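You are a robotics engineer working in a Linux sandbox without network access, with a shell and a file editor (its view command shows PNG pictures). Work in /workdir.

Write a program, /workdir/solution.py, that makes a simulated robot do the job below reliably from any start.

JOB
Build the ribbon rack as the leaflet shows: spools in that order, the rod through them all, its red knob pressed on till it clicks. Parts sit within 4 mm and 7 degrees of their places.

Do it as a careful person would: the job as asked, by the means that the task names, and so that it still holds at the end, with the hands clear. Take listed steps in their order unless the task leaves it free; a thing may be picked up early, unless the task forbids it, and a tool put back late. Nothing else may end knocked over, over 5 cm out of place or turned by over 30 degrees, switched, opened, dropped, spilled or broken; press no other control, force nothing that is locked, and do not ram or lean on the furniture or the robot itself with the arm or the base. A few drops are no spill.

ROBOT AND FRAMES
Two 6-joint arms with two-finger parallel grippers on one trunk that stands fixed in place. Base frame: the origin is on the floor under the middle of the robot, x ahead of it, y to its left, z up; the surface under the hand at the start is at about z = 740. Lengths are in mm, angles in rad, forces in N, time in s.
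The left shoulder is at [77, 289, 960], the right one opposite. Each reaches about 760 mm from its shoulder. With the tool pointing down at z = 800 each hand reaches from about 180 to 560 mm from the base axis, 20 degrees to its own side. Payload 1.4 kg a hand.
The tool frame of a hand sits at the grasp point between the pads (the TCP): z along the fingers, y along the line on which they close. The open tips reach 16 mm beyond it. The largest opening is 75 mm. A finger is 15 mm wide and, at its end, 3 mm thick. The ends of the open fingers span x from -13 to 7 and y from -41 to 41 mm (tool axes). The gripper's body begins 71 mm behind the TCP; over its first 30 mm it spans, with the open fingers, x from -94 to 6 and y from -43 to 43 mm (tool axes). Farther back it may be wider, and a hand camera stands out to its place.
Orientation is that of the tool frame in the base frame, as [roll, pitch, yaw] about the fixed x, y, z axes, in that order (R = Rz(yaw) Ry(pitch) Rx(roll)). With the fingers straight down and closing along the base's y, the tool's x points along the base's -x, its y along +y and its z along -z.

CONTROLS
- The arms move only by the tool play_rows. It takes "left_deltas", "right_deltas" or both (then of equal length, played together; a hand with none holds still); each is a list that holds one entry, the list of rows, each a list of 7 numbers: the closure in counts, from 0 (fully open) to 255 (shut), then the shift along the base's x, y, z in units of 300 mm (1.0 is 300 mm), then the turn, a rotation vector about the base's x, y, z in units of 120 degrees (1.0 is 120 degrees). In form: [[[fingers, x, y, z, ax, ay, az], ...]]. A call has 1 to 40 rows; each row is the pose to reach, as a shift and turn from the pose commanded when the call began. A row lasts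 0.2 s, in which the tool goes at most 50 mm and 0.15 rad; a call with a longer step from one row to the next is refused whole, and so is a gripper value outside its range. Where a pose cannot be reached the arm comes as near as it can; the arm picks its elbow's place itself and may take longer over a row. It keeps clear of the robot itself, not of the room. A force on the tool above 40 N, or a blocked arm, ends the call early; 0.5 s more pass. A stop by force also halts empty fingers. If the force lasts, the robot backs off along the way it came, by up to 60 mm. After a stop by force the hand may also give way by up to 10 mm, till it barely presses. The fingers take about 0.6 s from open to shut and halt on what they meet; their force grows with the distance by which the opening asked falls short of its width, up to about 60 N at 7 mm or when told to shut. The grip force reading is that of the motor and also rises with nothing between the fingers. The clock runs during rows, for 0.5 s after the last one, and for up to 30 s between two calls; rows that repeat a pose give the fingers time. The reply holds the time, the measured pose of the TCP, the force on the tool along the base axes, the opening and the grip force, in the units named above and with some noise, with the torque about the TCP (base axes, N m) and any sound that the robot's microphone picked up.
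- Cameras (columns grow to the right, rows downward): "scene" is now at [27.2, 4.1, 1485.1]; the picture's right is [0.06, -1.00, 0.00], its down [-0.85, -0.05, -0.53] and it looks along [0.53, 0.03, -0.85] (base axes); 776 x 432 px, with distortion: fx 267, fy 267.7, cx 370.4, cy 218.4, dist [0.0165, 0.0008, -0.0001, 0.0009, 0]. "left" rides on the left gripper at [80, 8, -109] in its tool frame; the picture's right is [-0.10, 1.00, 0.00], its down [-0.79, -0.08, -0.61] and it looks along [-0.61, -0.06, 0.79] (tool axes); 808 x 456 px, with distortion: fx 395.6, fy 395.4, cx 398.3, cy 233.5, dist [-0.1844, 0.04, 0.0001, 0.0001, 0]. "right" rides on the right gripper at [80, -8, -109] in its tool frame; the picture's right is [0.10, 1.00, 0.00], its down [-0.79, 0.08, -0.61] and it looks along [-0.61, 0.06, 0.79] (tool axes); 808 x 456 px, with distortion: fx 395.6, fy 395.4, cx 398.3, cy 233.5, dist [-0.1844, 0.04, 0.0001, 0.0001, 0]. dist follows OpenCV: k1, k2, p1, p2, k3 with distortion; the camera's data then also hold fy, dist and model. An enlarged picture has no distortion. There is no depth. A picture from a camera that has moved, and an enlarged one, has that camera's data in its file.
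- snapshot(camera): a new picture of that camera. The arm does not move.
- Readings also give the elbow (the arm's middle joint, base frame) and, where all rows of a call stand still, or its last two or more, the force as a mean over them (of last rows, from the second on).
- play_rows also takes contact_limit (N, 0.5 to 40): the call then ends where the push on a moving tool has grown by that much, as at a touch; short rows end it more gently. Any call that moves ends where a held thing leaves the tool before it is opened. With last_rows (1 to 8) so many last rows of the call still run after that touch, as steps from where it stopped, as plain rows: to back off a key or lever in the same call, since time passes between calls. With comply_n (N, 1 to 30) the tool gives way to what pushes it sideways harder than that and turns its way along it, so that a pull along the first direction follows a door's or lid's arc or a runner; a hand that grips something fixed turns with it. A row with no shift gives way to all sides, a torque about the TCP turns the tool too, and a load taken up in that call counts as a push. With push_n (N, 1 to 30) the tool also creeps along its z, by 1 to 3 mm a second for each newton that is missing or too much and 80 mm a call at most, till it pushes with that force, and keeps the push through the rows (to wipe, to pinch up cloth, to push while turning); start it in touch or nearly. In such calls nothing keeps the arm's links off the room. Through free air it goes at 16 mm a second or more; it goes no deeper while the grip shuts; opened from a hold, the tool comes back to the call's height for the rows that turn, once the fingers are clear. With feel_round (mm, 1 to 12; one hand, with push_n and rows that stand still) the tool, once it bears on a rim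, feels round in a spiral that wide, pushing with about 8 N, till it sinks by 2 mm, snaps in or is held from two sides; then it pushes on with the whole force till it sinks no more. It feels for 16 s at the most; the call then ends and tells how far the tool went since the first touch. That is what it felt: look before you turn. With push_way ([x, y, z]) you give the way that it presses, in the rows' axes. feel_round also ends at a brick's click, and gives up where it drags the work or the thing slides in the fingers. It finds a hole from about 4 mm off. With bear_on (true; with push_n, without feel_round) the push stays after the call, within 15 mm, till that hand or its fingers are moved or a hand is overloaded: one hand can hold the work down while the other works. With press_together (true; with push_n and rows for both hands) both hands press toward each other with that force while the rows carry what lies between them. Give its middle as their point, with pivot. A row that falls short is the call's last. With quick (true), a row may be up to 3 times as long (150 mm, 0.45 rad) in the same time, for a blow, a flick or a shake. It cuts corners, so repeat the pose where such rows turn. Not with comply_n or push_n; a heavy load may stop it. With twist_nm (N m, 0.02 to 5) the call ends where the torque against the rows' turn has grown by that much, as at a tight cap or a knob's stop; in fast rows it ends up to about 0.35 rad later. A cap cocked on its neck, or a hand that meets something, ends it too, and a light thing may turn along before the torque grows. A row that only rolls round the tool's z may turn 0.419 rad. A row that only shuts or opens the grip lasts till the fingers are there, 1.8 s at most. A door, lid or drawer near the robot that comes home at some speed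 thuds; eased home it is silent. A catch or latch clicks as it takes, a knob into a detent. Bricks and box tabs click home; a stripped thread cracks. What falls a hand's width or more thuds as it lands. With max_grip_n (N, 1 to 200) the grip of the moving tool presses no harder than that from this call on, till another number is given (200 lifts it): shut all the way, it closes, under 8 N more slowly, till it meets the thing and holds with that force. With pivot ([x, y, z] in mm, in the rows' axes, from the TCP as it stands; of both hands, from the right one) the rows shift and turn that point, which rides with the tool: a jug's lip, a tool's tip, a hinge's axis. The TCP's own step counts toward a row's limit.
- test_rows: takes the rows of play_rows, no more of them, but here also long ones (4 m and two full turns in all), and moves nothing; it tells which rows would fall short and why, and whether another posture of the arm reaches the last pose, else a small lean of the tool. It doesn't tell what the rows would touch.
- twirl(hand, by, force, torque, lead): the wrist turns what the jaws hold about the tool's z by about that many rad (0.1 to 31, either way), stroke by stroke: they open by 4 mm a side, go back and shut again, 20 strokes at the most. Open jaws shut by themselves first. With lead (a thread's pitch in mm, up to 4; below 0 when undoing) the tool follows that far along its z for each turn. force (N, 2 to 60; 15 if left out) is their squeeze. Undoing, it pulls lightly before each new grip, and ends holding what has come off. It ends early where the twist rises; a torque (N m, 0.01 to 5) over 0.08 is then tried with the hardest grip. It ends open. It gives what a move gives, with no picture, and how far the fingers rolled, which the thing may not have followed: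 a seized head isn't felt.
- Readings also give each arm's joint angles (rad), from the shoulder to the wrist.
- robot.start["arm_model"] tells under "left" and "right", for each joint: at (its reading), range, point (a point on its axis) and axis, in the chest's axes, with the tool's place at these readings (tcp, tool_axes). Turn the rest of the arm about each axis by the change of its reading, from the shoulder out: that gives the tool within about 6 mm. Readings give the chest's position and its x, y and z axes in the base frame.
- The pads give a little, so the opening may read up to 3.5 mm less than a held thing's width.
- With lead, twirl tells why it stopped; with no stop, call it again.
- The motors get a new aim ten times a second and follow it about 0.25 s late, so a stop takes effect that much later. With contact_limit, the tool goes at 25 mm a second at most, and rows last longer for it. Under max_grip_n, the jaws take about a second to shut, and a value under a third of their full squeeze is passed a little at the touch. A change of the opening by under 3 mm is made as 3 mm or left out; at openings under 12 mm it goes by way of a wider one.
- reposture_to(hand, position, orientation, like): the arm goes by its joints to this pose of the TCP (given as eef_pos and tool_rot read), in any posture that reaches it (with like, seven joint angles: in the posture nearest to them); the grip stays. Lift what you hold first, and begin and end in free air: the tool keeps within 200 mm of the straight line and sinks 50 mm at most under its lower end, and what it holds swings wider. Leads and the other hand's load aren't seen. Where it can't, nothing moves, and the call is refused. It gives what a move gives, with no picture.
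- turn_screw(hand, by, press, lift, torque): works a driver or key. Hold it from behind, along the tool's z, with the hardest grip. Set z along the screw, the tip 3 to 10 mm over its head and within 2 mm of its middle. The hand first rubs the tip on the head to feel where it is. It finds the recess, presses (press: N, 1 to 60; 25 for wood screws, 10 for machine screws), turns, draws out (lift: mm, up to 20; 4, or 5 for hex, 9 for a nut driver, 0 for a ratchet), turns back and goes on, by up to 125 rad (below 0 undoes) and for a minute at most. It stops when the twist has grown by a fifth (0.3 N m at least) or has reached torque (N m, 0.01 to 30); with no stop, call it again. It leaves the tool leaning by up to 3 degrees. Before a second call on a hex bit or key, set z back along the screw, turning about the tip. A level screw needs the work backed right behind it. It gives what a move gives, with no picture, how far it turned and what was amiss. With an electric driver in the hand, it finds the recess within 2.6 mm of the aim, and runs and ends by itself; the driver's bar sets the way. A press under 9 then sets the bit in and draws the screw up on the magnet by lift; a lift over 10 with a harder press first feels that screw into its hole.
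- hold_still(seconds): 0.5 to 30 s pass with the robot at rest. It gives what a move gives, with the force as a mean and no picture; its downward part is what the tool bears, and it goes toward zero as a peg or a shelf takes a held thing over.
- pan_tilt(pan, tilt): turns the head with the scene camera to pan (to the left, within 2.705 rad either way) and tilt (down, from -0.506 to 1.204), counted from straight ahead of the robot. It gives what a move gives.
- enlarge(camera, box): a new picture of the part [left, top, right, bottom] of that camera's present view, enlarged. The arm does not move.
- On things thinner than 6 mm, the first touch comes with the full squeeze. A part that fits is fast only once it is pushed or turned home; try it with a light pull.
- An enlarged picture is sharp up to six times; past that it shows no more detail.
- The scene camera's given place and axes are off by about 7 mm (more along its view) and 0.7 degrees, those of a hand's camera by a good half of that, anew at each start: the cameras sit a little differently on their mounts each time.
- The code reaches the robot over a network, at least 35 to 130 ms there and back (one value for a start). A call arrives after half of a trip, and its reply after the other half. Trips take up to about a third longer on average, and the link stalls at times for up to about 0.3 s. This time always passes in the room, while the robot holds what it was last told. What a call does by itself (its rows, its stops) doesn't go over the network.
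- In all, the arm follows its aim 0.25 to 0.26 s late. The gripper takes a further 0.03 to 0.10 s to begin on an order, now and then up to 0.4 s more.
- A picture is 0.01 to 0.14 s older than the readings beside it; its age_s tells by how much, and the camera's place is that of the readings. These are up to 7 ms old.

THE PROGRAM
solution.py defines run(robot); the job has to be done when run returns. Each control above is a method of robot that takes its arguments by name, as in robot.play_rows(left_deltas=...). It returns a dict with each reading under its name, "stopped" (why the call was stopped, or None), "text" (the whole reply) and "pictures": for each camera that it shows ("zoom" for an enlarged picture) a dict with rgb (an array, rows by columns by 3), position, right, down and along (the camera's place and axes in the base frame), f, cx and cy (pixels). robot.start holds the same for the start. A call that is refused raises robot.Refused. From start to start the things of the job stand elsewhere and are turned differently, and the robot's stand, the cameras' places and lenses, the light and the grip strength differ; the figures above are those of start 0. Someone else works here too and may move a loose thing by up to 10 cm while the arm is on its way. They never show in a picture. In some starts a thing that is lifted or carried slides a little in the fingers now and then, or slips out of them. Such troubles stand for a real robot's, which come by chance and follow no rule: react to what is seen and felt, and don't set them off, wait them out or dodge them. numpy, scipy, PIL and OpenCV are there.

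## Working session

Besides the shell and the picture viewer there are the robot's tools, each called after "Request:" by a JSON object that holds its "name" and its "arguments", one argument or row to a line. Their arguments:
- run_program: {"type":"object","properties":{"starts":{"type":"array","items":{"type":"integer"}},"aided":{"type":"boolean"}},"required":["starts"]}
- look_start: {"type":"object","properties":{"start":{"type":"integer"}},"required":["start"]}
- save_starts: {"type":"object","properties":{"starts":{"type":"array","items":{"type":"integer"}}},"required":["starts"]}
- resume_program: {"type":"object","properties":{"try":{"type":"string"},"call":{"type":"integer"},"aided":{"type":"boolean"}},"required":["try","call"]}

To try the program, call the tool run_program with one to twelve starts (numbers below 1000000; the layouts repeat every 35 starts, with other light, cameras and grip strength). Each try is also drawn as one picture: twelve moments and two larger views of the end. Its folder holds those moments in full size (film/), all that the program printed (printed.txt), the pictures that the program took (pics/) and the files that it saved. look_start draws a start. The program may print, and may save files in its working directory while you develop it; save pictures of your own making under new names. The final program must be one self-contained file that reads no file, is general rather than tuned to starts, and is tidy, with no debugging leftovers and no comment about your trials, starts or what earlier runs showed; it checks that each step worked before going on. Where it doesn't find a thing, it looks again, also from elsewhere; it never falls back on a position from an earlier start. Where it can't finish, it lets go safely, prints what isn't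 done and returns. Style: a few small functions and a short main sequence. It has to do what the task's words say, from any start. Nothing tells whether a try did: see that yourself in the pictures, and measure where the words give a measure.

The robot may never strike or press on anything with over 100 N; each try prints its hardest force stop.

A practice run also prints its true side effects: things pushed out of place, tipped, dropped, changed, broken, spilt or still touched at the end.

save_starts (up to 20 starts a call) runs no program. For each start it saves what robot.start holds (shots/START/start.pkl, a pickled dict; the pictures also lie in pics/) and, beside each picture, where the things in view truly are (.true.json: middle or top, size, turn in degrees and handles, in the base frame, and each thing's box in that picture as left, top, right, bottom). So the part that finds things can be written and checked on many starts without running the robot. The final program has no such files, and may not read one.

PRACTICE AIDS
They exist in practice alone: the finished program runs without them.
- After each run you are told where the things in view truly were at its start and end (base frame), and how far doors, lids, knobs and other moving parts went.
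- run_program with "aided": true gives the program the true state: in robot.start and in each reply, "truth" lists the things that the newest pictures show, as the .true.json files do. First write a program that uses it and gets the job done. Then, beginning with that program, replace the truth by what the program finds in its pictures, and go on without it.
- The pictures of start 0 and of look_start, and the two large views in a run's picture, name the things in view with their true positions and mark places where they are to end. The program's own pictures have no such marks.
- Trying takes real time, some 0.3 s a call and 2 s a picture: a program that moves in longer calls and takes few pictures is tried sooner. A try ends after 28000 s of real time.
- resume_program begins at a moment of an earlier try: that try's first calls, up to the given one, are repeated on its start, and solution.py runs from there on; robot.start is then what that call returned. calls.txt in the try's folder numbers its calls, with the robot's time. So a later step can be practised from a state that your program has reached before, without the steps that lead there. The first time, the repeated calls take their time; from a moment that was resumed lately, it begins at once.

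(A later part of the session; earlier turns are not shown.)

```bash
cd /workdir && ls -la . dev runs && cat dev/kin.py dev/base0.py
```

```text
.:
total 52
drwxr-xr-x  7 agent agent 4096 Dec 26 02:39 .
drwxr-xr-x 22 root  root  4096 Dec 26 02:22 ..
drwxr-xr-x  2 agent agent 4096 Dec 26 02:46 dev
-rw-r--r--  1 agent agent  482 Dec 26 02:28 mont.py
drwxr-xr-x  2 agent agent 4096 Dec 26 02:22 pics
-rw-r--r--  1 agent agent  516 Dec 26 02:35 pm.py
drwxr-xr-x 10 agent agent 4096 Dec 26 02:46 runs
drwxr-xr-x 37 agent agent 4096 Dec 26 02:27 shots
-rw-r--r--  1 agent agent 5761 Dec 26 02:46 solution.py
drwxr-xr-x  3 agent agent 4096 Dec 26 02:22 start0
-rw-r--r--  1 agent agent  658 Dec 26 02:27 tab.py

dev:
total 60
drwxr-xr-x 2 agent agent 4096 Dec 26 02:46 .
drwxr-xr-x 7 agent agent 4096 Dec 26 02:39 ..
-rw-r--r-- 1 agent agent 2739 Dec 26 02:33 base0.py
-rw-r--r-- 1 agent agent  918 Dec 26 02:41 dbg.py
-rw-r--r-- 1 agent agent  722 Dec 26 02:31 e1.py
-rw-r--r-- 1 agent agent  895 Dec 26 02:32 e2.py
-rw-r--r-- 1 agent agent 1984 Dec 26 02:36 e3.py
-rw-r--r-- 1 agent agent 1893 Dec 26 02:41 e4.py
-rw-r--r-- 1 agent agent 1347 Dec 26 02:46 e5.py
-rw-r--r-- 1 agent agent 1675 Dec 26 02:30 kin.py
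-rw-r--r-- 1 agent agent 2438 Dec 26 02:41 meas.py
-rw-r--r-- 1 agent agent 3303 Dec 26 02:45 shapes0.py
-rw-r--r-- 1 agent agent 9486 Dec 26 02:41 vis.py

runs:
total 40
drwxr-xr-x 10 agent agent 4096 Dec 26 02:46 .
drwxr-xr-x  7 agent agent 4096 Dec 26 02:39 ..
drwxr-xr-x  3 agent agent 4096 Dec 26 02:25 002_start1
drwxr-xr-x  4 agent agent 4096 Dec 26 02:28 004_start2
drwxr-xr-x  4 agent agent 4096 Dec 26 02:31 005_start2
drwxr-xr-x  4 agent agent 4096 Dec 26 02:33 006_start22
drwxr-xr-x  4 agent agent 4096 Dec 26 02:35 007_start22
drwxr-xr-x  4 agent agent 4096 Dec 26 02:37 008_start22
drwxr-xr-x  4 agent agent 4096 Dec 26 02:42 009_start22
drwxr-xr-x  4 agent agent 4096 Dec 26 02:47 010_start22
import numpy as np
from scipy.spatial.transform import Rotation as Rot

def rotv(v):
    return Rot.from_rotvec(np.asarray(v, float)).as_matrix()
def logr(R):
    return Rot.from_matrix(R).as_rotvec()
def pose(R=None, p=(0, 0, 0)):
    T = np.eye(4)
    if R is not None: T[:3, :3] = R
    T[:3, 3] = p
    return T
inv = np.linalg.inv
J6 = [0, 1, 3, 4, 5, 6]
class Kin:
    def __init__(s, start, side):
        m = start['arm_model'][side]
        s.q0 = np.array(m['at'])[J6]
        s.lo, s.hi = np.array(m['range'])[J6].T
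        s.pt = np.array(m['point'])[J6] + start['chest position']
        s.ax = np.array(m['axis'])[J6]; s.ax /= np.linalg.norm(s.ax, axis=1)[:, None]
        s.T0 = pose(Rot.from_matrix(np.array(m['tool_axes']).T).as_matrix(), np.array(m['tcp']) + start['chest position'])
    def fk(s, q):
        T = np.eye(4); A = []; P = []
        for a, p, d in zip(s.ax, s.pt, q - s.q0):
            A.append(T[:3, :3] @ a); P.append(T[:3, :3] @ p + T[:3, 3])
            R = rotv(a * d); T = T @ pose(R, p - R @ p)
        T = T @ s.T0
        A = np.array(A); P = np.array(P)
        return T, np.vstack([np.cross(A, T[:3, 3] - P).T, A.T])
    def ik(s, T, q=None):
        q = (s.q0 if q is None else q).copy()
        W = np.array([1, 1, 1, 200, 200, 200.])
        for _ in range(60):
            C, J = s.fk(q)
            e = W * np.r_[T[:3, 3] - C[:3, 3], logr(T[:3, :3] @ C[:3, :3].T)]
            if np.linalg.norm(e) < .05: break
            J = W[:, None] * J
            d = np.linalg.solve(J.T @ J + 30 * np.eye(6), J.T @ e)
            q = np.clip(q + d * min(1, .4 / (abs(d).max() + 1e-9)), s.lo, s.hi)
        return q, np.linalg.norm(e)
import pickle, cv2
np.set_printoptions(precision=2,suppress=True,linewidth=160)
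DOWN=np.diag([-1.,1,-1])
def Rx(d): return rotv([np.radians(d),0,0])
def Ry(d): return rotv([0,np.radians(d),0])
def Rz(d): return rotv([0,0,np.radians(d)])
def diff(A,B): return np.r_[A[:3,3]-B[:3,3], logr(A[:3,:3]@B[:3,:3].T)]
def dd(A,B):
    e=diff(A,B); e[3:]=np.degrees(e[3:]); return e
LOG=[]
class Hand:
    def __init__(s,robot,side):
        s.robot,s.side=robot,side; s.kin=Kin(robot.start,side); s.grip=0
        s.read(robot.start); s.cmd=s.T.copy()
    def read(s,r):
        s.r=r
        s.T=pose(Rot.from_euler('xyz',r[s.side+'_tool_rot']).as_matrix(),r[s.side+'_eef_pos'])
        s.q=np.array(r[s.side+'_joint angles'])[J6]; s.F=np.array(r[s.side+'_wrist_force']); s.w=r[s.side+'_gripper_width']
    def rows(s,ds,**kw):
        rows=[[s.grip,*(np.array(d[:3])/300),*(np.array(d[3:])/np.radians(120))] for d in ds]
        r=s.robot.play_rows(**{s.side+'_deltas':[[list(map(float,x)) for x in rows]]},**kw)
        d=np.array(ds[-1],float); s.cmd=pose(rotv(d[3:])@s.cmd[:3,:3],s.cmd[:3,3]+d[:3])
        s.read(r)
        LOG.append((s.side,s.cmd.copy(),{k:v for k,v in r.items() if k!='pictures'}))
        if r['stopped']: print('STOP',r['text'])
        return r
    def to(s,T,step=35,hold=1,**kw):
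        d=diff(T,s.cmd); n=int(max(np.linalg.norm(d[:3])/step,np.linalg.norm(d[3:])/.12))+1
        return s.rows([d*(i+1)/n for i in range(n)]+[d]*hold,**kw)
    def by(s,d,**kw):
        d=np.array(d,float); return s.to(pose(rotv(d[3:])@s.cmd[:3,:3],s.cmd[:3,3]+d[:3]),**kw)
def snap(robot,cam,box=None):
    if box is None: return robot.snapshot(camera=cam)['pictures'][cam]
    return robot.enlarge(camera=cam,box=list(map(int,box)))['pictures']['zoom']
def truth(r,name): return [t for t in r['truth'] if name in t['name']]
PICS={}
def gripto(H,w,**kw):
    H.grip=float(np.clip(255*(1-w/75),0,255)); r=H.rows([np.zeros(6)]*3,**kw); print('grip',w,H.w,r[H.side+'_grip_force'])
def aim(H,X,Rm,dist):
    # put X on the camera ray through the upper middle of the picture
    c=np.array([80,8 if H.side=='left' else -8,-109.]); a=np.array([-.42,-.05 if H.side=='left' else .05,.9])
    T=pose(Rm,np.array(X,float)-Rm@(c+a*dist)); print('aim',T[:3,3],H.kin.ik(T,H.q)); H.to(T)
def zoomat(robot,cam,X,halfmm,name):
    p=snap(robot,cam); PICS[name]=p
    d=np.array(X,float)-p['position']; z=d@p['along']
    u=p['cx']+p['f']*(d@p['right'])/z; v=p['cy']+p['f']*(d@p['down'])/z; h=max(38,p['f']*halfmm/z); w=h*808/456
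    H,W=p['rgb'].shape[:2]; u=np.clip(u,w,W-w); v=np.clip(v,h,H-h)
    PICS[name+'z']=snap(robot,'%s'%cam,[u-w,v-h,u+w,v+h])
def save():
    pickle.dump(PICS,open('pics.pkl','wb')); pickle.dump(LOG,open('log.pkl','wb'))
```

```bash
cd /workdir && cat dev/vis.py dev/shapes0.py dev/meas.py dev/dbg.py
```

```text
import cv2
from scipy.spatial import ConvexHull

def apply(T, P):
    return np.asarray(P, float) @ T[:3, :3].T + T[:3, 3]
def unit(v):
    return v / np.maximum(np.linalg.norm(v, axis=-1, keepdims=True), 1e-9)
def twist(x):
    return pose(rotv(x[3:]), x[:3])

class Shape:
    """A part as the edges that show in pictures and the convex solids that hide them."""
    SPACING = 1.5
    def __init__(self):
        self.points, self.ways = np.zeros((0, 3)), np.zeros((0, 3))
        self.tubes, self.solids, self.corners = [], [], np.zeros((0, 3))
        self.fixed_n = None
    def line(self, *corners):
        corners = np.array(corners, float)
        for a, b in zip(corners, corners[1:]):
            n = max(1, round(np.linalg.norm(b - a) / self.SPACING))
            if NLOG is not None: n = NLOG(n)
            self.points = np.vstack([self.points, a + np.outer((np.arange(n) + .5) / n, b - a)])
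            self.ways = np.vstack([self.ways, np.tile(unit(b - a), (n, 1))])
    def ring(self, x, r, arc=2 * np.pi):
        n = max(12, round(arc * r / self.SPACING))
        if NLOG is not None: n = NLOG(n)
        a = (np.arange(n) + .5) / n * arc
        self.points = np.vstack([self.points, np.c_[0 * a + x, r * np.cos(a), r * np.sin(a)]])
        self.ways = np.vstack([self.ways, np.c_[0 * a, -np.sin(a), np.cos(a)]])
    def solid(self, corners):
        self.corners = np.vstack([self.corners, corners])
        self.solids.append(np.unique(ConvexHull(corners).equations.round(4), axis=0))
    def turned(self, *profile):
        a = np.linspace(0, 2 * np.pi, 24, endpoint=False)
        self.solid(np.vstack([np.c_[0 * a + x, r * np.cos(a), r * np.sin(a)] for x, r in profile]))
    def tube(self, x0, x1, r, half=False):
        n = max(2, round(abs(x1 - x0) / self.SPACING))
        if NLOG is not None: n = NLOG(n)
        self.tubes.append((x0 + (np.arange(n) + .5) / n * (x1 - x0), r))
    def edges(self, eye):
        P, D = [self.points], [self.ways]
        for x, r in self.tubes:
            for side in (1, -1):
                a = np.arctan2(eye[2], eye[1]) + side * np.arccos(min(1, r / np.hypot(eye[1], eye[2])))
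                P.append(np.c_[x, 0 * x + r * np.cos(a), 0 * x + r * np.sin(a)])
                D.append(np.tile([1., 0, 0], (len(x), 1)))
        return np.vstack(P), np.vstack(D)
    def hides(self, P, eye, grow):
        hidden = np.zeros(len(P), bool)
        for planes in self.solids:
            a = P @ planes[:, :3].T + planes[:, 3] - grow
            b = planes[:, :3] @ eye + planes[:, 3] - grow
            t = a / np.where(abs(a - b) < 1e-9, 1e-9, a - b)
            enter = np.where(a > 0, np.where(b > 0, 2, t), 0).max(axis=1)
            leave = np.where((b > 0) & (a <= 0), t, 1).min(axis=1)
            hidden |= enter < leave
        return hidden
NLOG = None
def box(xs, ys, zs):
    return np.array([(x, y, z) for x in xs for y in ys for z in zs], float)

class View:
    """An undistorted picture with the pose of its camera."""
    def __init__(self, picture):
        self.rgb = picture['rgb']
        self.T = pose(Rot.from_matrix(np.array([picture[k] for k in ('right', 'down', 'along')]).T).as_matrix(), picture['position'])
        self.f, self.centre = picture['f'], np.array([picture['cx'], picture['cy']])
        self.size = np.array(self.rgb.shape[1::-1])
        self.blockers = []
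        log = cv2.GaussianBlur(np.log(self.rgb.astype(np.float32) + 25), (0, 0), .9)
        mean = log.mean(axis=2, keepdims=True)
        log = mean + 2 * (log - mean)
        self.gx, self.gy = (cv2.Sobel(log, cv2.CV_32F, dx, 1 - dx) / 8 for dx in (1, 0))
        self.faint = max(.008, 3 * np.median(np.linalg.norm(self.gx, axis=2)))
    def project(self, P):
        X = apply(inv(self.T), P)
        return self.f * X[..., :2] / np.maximum(X[..., 2:], 1) + self.centre
    def outline(self, bodies, others=(), slack=1.0):
        """Visible edge points of the bodies, their pixels and the edges' normals in the picture."""
        eye = self.T[:3, 3]
        P, D = [], []
        for shape, T in bodies:
            p, d = shape.edges(apply(inv(T), eye))
            P.append(apply(T, p)); D.append(d @ T[:3, :3].T)
        P, D = np.vstack(P), np.vstack(D)
        uv = self.project(P)
        seen = ((uv > 4) & (uv < self.size - 5)).all(axis=1) & (np.linalg.norm(np.cross(D, unit(P - eye)), axis=1) > .15)
        for group, grow in ((bodies, -.12), (others, -.12), (self.blockers, slack)):
            for shape, T in group:
                back = inv(T)
                seen[seen] = ~shape.hides(apply(back, P[seen]), apply(back, eye), grow)
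        way = unit(self.project(P + .1 * D) - uv)
        self.seen = seen
        return P[seen], uv[seen], np.c_[-way[:, 1], way[:, 0]][seen]
    def contrast(self, uv, normal):
        """How clearly an edge with this normal runs through these pixels (points by offsets)."""
        at = uv.astype(np.float32)
        gx, gy = (cv2.remap(g, at[..., 0], at[..., 1], cv2.INTER_LINEAR) for g in (self.gx, self.gy))
        nx, ny = normal[:, None, :1].astype(np.float32), normal[:, None, 1:].astype(np.float32)
        across = np.linalg.norm(gx * nx + gy * ny, axis=2)
        return np.maximum(across - 1.5 * np.linalg.norm(gy * nx - gx * ny, axis=2), 0)
    def crossings(self, uv, normal, reach):
        """Offsets of the edges that cross each normal within reach, and their weights."""
        steps = np.arange(-reach, reach + 1.)
        c = self.contrast(uv[:, None] + steps[:, None] * normal[:, None], normal)
        a, b, d = c[:, :-2], c[:, 1:-1], c[:, 2:]
        peak = (b > a) & (b >= d)
        offset = steps[1:-1] + np.where(peak, (d - a) / np.maximum(2 * (2 * b - a - d), 1e-9), 0)
        return offset, peak * b * b / (b * b + self.faint ** 2)
    def slopes(self, P, normal, frame):
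        """Pixels moved along the normals by a small motion in the given frame."""
        X = apply(inv(self.T), P)
        g = self.f / X[:, 2:] * np.c_[normal, -(normal * X[:, :2]).sum(axis=1) / X[:, 2]]
        g = g @ self.T[:3, :3].T @ frame[:3, :3]
        return np.c_[g, np.cross(apply(inv(frame), P), g)]

def moved(bodies, M):
    return [(shape, M @ T) for shape, T in bodies]

def fit(views, bodies, frame, spread, others=(), x=None, blurs=(6, 4, 2.5, 1.5, 1, 1)):
    """The motion that lays the bodies' edges on those of the pictures, and how well they match.

    spread is how far the bodies may be off along and about the frame's axes (mm, degrees)."""
    prior = np.diag(1 / np.maximum(np.r_[spread[:3], np.radians(spread[3:])], 1e-5) ** 2)
    x = np.zeros(6) if x is None else np.array(x, float)
    for blur in blurs:
        here = frame @ twist(x)
        found = []
        for view in views:
            P, uv, normal = view.outline(moved(bodies, here @ inv(frame)), others)
            if len(P):
                found.append((view.slopes(P, normal, here), *view.crossings(uv, normal, int(3 * blur) + 2)))
        if not found:
            return np.eye(4), 0., np.inf * np.ones(6)
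        J, offset, weight = (np.vstack(a) for a in zip(*found))
        step = np.zeros(6)
        for _ in range(5):
            w = weight * np.exp(-.5 * ((offset - (J @ step)[:, None]) / blur) ** 2)
            total = w.sum(axis=1)
            trust = total / (total + .3) / (4 + blur ** 2)
            goal = (w * offset).sum(axis=1) / np.maximum(total, 1e-9)
            H = J.T @ (trust[:, None] * J) + prior
            step = np.linalg.solve(H, J.T @ (trust * goal) - prior @ x)
        M = twist(x) @ twist(step)
        x = np.r_[M[:3, 3], logr(M[:3, :3])]
    sd = np.sqrt(np.diag(inv(H))); sd[3:] = np.degrees(sd[3:])
    return frame @ twist(x) @ inv(frame), float(w.max(axis=1).mean()), sd

def best_shifts(view, bodies, others, reach, count=3):
    """The pixel shifts, within reach, at which the bodies' outline matches best, with their scores."""
    P, uv, normal = view.outline(bodies, others)
    if len(P) < 10:
        return []
    pick = np.linspace(0, len(P) - 1, min(len(P), 260)).astype(int)
    uv, normal = uv[pick], normal[pick]
    maps, cell = view.edge_maps()
    n = int(reach / cell) + 1
    padded = np.pad(maps, ((0, 0), (n, n + 1), (n, n + 1)))
    total = np.zeros((2 * n + 1, 2 * n + 1), np.float32)
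    turn = np.round(np.arctan2(normal[:, 1], normal[:, 0]) / np.pi * len(maps)).astype(int) % len(maps)
    for k, (u, v) in zip(turn, (uv / cell).astype(int)):
        total += padded[k, v:v + 2 * n + 1, u:u + 2 * n + 1]
    v, u = np.nonzero(total == cv2.dilate(total, np.ones((5, 5))))
    order = np.argsort(-total[v, u])[:count]
    return [(total[v[i], u[i]] / len(uv), (np.array([u[i], v[i]]) - n) * cell) for i in order]

def _edge_maps(self, cell=3, turns=12):
    if not hasattr(self, 'maps'):
        maps = []
        xx, xy, yy = ((a * b).sum(axis=2) for a, b in ((self.gx, self.gx), (self.gx, self.gy), (self.gy, self.gy)))
        for a in np.arange(turns) * np.pi / turns:
            across = np.maximum(xx * np.cos(a) ** 2 + xy * np.sin(2 * a) + yy * np.sin(a) ** 2, 0)
            c = np.maximum(np.sqrt(across) - 2 * np.sqrt(np.maximum(xx + yy - across, 0)), 0) ** 2
            c = cv2.dilate((c / (c + self.faint ** 2)).astype(np.float32), np.ones((3, 3)))
            c = cv2.resize(c, tuple(self.size // cell), interpolation=cv2.INTER_AREA)
            maps.append(cv2.GaussianBlur(c, (0, 0), .7))
        self.maps = np.array(maps)
    return self.maps, cell
View.edge_maps = _edge_maps
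BASEP=dict(h=16,so=63.3,si=54.7,rl=53.7,ro=28.8,ri=23.8,rh=29.6,rb=8.1,rt=18.3,sw=21.2,dx=28.2,dr=19,dh=36.5,dt=1.4,dw=22,dl=34,c=.9)
def base_shape(h,so,si,rl,ro,ri,rh,rb,rt,sw,dx,dr,dh,dt,dw,dl,c):
    s=Shape()
    s.solid(box((-85,85),(-44,44),(0,h)))
    for z in (0,h): s.line((-85,-44,z),(85,-44,z),(85,44,z),(-85,44,z),(-85,-44,z))
    for a in (1,-1):
        for x in (si-c,so+c): s.line((a*x,-44,h),(a*x,44,h))
        for x in (si,so):
            for b in (1,-1): s.line((a*x,b*sw,h),(a*x,b*44,h))
        section=[(a*ro,h),(a*ro,rh),(a*ri,rh),(a*rb,rt),(a*rb,h)]
        s.solid([(x,y,z) for x in (-rl,rl) for y,z in section])
        for y,z in section[:4]: s.line((-rl,y,z),(rl,y,z))
        for b in (1,-1):
            s.line((a*85,b*44,0),(a*85,b*44,h))
            s.line((a*si,b*sw,h),(a*so,b*sw,h))
            s.line(*[(b*rl,y,z) for y,z in section[:4]])
    for x in (-dx,0,dx):
        s.solid(np.vstack([box((x-dt,x+dt),(-dw,dw),(h,dl)),box((x,),(-dr,dr),(dh,))]))
        s.line((x,-dr,dh),(x,dr,dh))
        for a in (1,-1):
            s.line((x+a*dt,-dw,rh-1),(x+a*dt,-dw,dl),(x+a*dt,dw,dl),(x+a*dt,dw,rh-1)); s.line((x-dt,a*dw,dl),(x+dt,a*dw,dl))
    return s
ENDP=dict(t=4,w=28,hole=5.6,sh=30,tw=20,tl=42)
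def end_shape(t,w,hole,sh,tw,tl):
    s=Shape()
    a=np.linspace(0,np.pi,17)
    s.solid([(x,y,z) for x in (-t,t) for y,z in [*zip(w*np.cos(a),w*np.sin(a)),(w,-sh),(-w,-sh)]])
    s.solid(box((-t,t),(-tw,tw),(-tl,-sh)))
    for x in (-t,t):
        s.ring(x,w,np.pi); s.ring(x,hole)
        s.line((x,w,0),(x,w,-sh),(x,tw,-sh),(x,tw,-tl),(x,-tw,-tl),(x,-tw,-sh),(x,-w,-sh),(x,-w,0))
    for b in (1,-1):
        s.line((-t,b*w,-sh),(t,b*w,-sh)); s.line((-t,b*tw,-tl),(t,b*tw,-tl))
    s.tube(-t,t,w)
    return s
SPOOLP=dict(t=12,ft=10.3,r=27,rr=25.3,l1=18,l2=11,hole=7)
def spool_shape(t,ft,r,rr,l1,l2,hole):
    s=Shape()
    s.turned((-ft,rr),(ft,rr)); s.tube(-ft,ft,rr)
    for a in (1,-1):
        s.turned((a*ft,r),(a*t,r))
        for x,q in ((t,r),(ft,r),(ft,rr),(t,l1),(t,l2),(t,hole)): s.ring(a*x,q)
    return s
RODP=dict(r=5,c=2,rt=3.4,l=142,hr=11,hl=156,hc=2,hr2=9,l1=144)
def rod_shape(r,c,rt,l,hr,hl,hc,hr2,l1):
    s=Shape()
    s.turned((0,rt),(-c,r),(-l,r)); s.turned((-l,hr2),(-l1,hr),(-hl,hr),(-hl-hc,hr2))
    s.tube(-c,-l,r); s.tube(-l1,-hl,hr)
    for x,q in ((0,rt),(-c,r),(-l,hr2),(-l1,hr),(-hl,hr),(-hl-hc,hr2)): s.ring(x,q)
    return s
KNOBP=dict(r=11,c=1,g=11.5,l=14,top=17,rt=7.8)
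def knob_shape(r,c,g,l,top,rt):
    s=Shape()
    s.turned((0,r-c),(c,r),(l,r),(top,rt)); s.tube(c,l,r)
    for x,q in ((c,r),(g,r),(l,r),(top,rt)): s.ring(x,q)
    return s
FINGP=dict(tz=13,xa=6,xb=-6,ta=2.5,bx=-55,bz=-55,ax=6,gap=3)
def crude_finger():
    s=Shape()
    s.solid(np.vstack([box((-13,8),(-1,4),(17,)),box((-65,8),(-1,30),(-60,))]))
    s.solid(box((-94,8),(-80,45),(-60,-120)))
    return s
FINGP=dict(x0=7.,z0=12.,y0=1.3,xk=7.,yk=5.5,zk=-8.,xo=7.,yo=24.,zo=-42.,xb=-4.,zb=12.,xs=-45.,ys=2.,zs=-32.,yt=2.6)
def finger_shape(x0,z0,y0,xk,yk,zk,xo,yo,zo,xb,zb,xs,ys,zs,yt):
    s=Shape()
    s.line((x0,yt,z0-1),(xk,yk,zk),(xo,yo,zo))
    s.line((x0,0,z0),(x0,yt,z0))
    s.line((x0,0,z0),(xb,0,zb),(xs,ys,zs))
    s.solid([(x0,0,z0),(x0,yt,z0),(xb,0,zb),(xb,yt,zb),(xs,ys,zs),(xs,ys+4,zs),(xk,yk,zk),(xo,2.5,zo),(xo,10,zo)])
    return s
import pickle,json,time
for f in ('kin','vis','shapes0','base0','dbg'): exec(open(f'/workdir/dev/{f}.py').read())
FING=crude_finger()
def tool_of(view,side):
    d=pickle.load(open('/workdir/shots/0/start.pkl','rb'))
    return view.T@inv(View(d['pictures'][side]).T)@pose(Rot.from_euler('xyz',d[side+'_tool_rot']).as_matrix(),d[side+'_eef_pos'])
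def fingers(T,w):
    return [(FING,T@pose(np.diag([1.,a,1]),[0,a*w/2,0])) for a in (1,-1)]
def coarse(view,bodies,frame,spread,others=(),reach=80,turns=((0,0,0),)):
    best=None
    c=[]
    for t in turns:
        M=frame@pose(rotv(np.radians(t)))@inv(frame)
        for sc,sh in best_shifts(view,moved(bodies,M),others,reach): c.append((sc,sh,t))
    c.sort(key=lambda a:-a[0])
    for sc,sh,t in c[:5]:
        z=apply(inv(view.T),bodies[0][1][:3,3])[2]
        d=frame[:3,:3].T@view.T[:3,:3]@np.r_[sh*z/view.f,0]
        r=fit([view],bodies,frame,spread,others,x=np.r_[d,np.radians(t)])
        if best is None or r[1]>best[1]: best=r
    return best
def calibrate(make,par,items,free=None,iters=5):
    """items: [view,T]; refines par and all T."""
    global NLOG
    par=dict(par); keys=free or list(par)
    for it in range(iters):
        ns=[]; NLOG=lambda n:(ns.append(n),n)[1]; S=make(**par); alt=[]
        for k in keys:
            q=iter(ns); NLOG=lambda n:next(q); alt.append(make(**{**par,k:par[k]+.01}))
        NLOG=None
        n=len(keys)+6*len(items); H=np.diag([1/4]*len(keys)+[1e-3,1e-3,1e-3,30,30,30]*len(items)); g=np.zeros(n); sc=[]
        for i,(v,T) in enumerate(items):
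            P,uv,nm=v.outline([(S,T)]); seen=v.seen; eye=apply(inv(T),v.T[:3,3])
            J=np.zeros((len(P),n))
            for j,A in enumerate(alt): J[:,j]=((v.project(apply(T,A.edges(eye)[0][seen]))-uv)*nm).sum(1)/.01
            J[:,len(keys)+6*i:len(keys)+6*i+6]=v.slopes(P,nm,T)
            blur=max(1,3-it*.5)
            off,w=v.crossings(uv,nm,int(3*blur)+2); w=w*np.exp(-.5*(off/blur)**2); tot=w.sum(1); tr=tot/(tot+.3); goal=(w*off).sum(1)/np.maximum(tot,1e-9)
            H+=J.T@(tr[:,None]*J); g+=J.T@(tr*goal); sc.append(w.max(1).mean())
        x=np.linalg.solve(H,g)
        for j,k in enumerate(keys): par[k]=round(float(par[k]+x[j]),3)
        for i,itn in enumerate(items): itn[1]=itn[1]@twist(x[len(keys)+6*i:len(keys)+6*i+6])
    print({k:round(v,2) for k,v in par.items()}); print('sd',np.sqrt(np.diag(inv(H)))[:len(keys)],'scores',np.array(sc))
    return par
from PIL import Image, ImageDraw
def overlay(view,bodies,others=(),scale=1,label=''):
    im=cv2.resize(view.rgb,None,fx=scale,fy=scale,interpolation=cv2.INTER_CUBIC) if scale!=1 else view.rgb.copy()
    P,uv,n=view.outline(bodies,others)
    if len(P):
        off,w=view.crossings(uv,n,3); ok=(w*np.exp(-.5*off**2)).max(axis=1)>.3
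        for (u,v),o in zip((uv+.5)*scale-.5,ok): cv2.circle(im,(int(round(u)),int(round(v))),0 if scale<1.5 else 1,(0,255,0) if o else (255,0,255),-1)
    cv2.putText(im,label,(4,14),0,.5,(255,255,0),1)
    return im
def sheet(ims,n,out,maxw=1800):
    h=max(i.shape[0] for i in ims); w=max(i.shape[1] for i in ims)
    M=np.zeros((h*((len(ims)+n-1)//n),w*n,3),np.uint8)
    for k,i in enumerate(ims): M[(k//n)*h:(k//n)*h+i.shape[0],(k%n)*w:(k%n)*w+i.shape[1]]=i
    M=Image.fromarray(M)
    if M.width>maxw: M=M.resize((maxw,int(M.height*maxw/M.width)),Image.LANCZOS)
    M.save(out)
```

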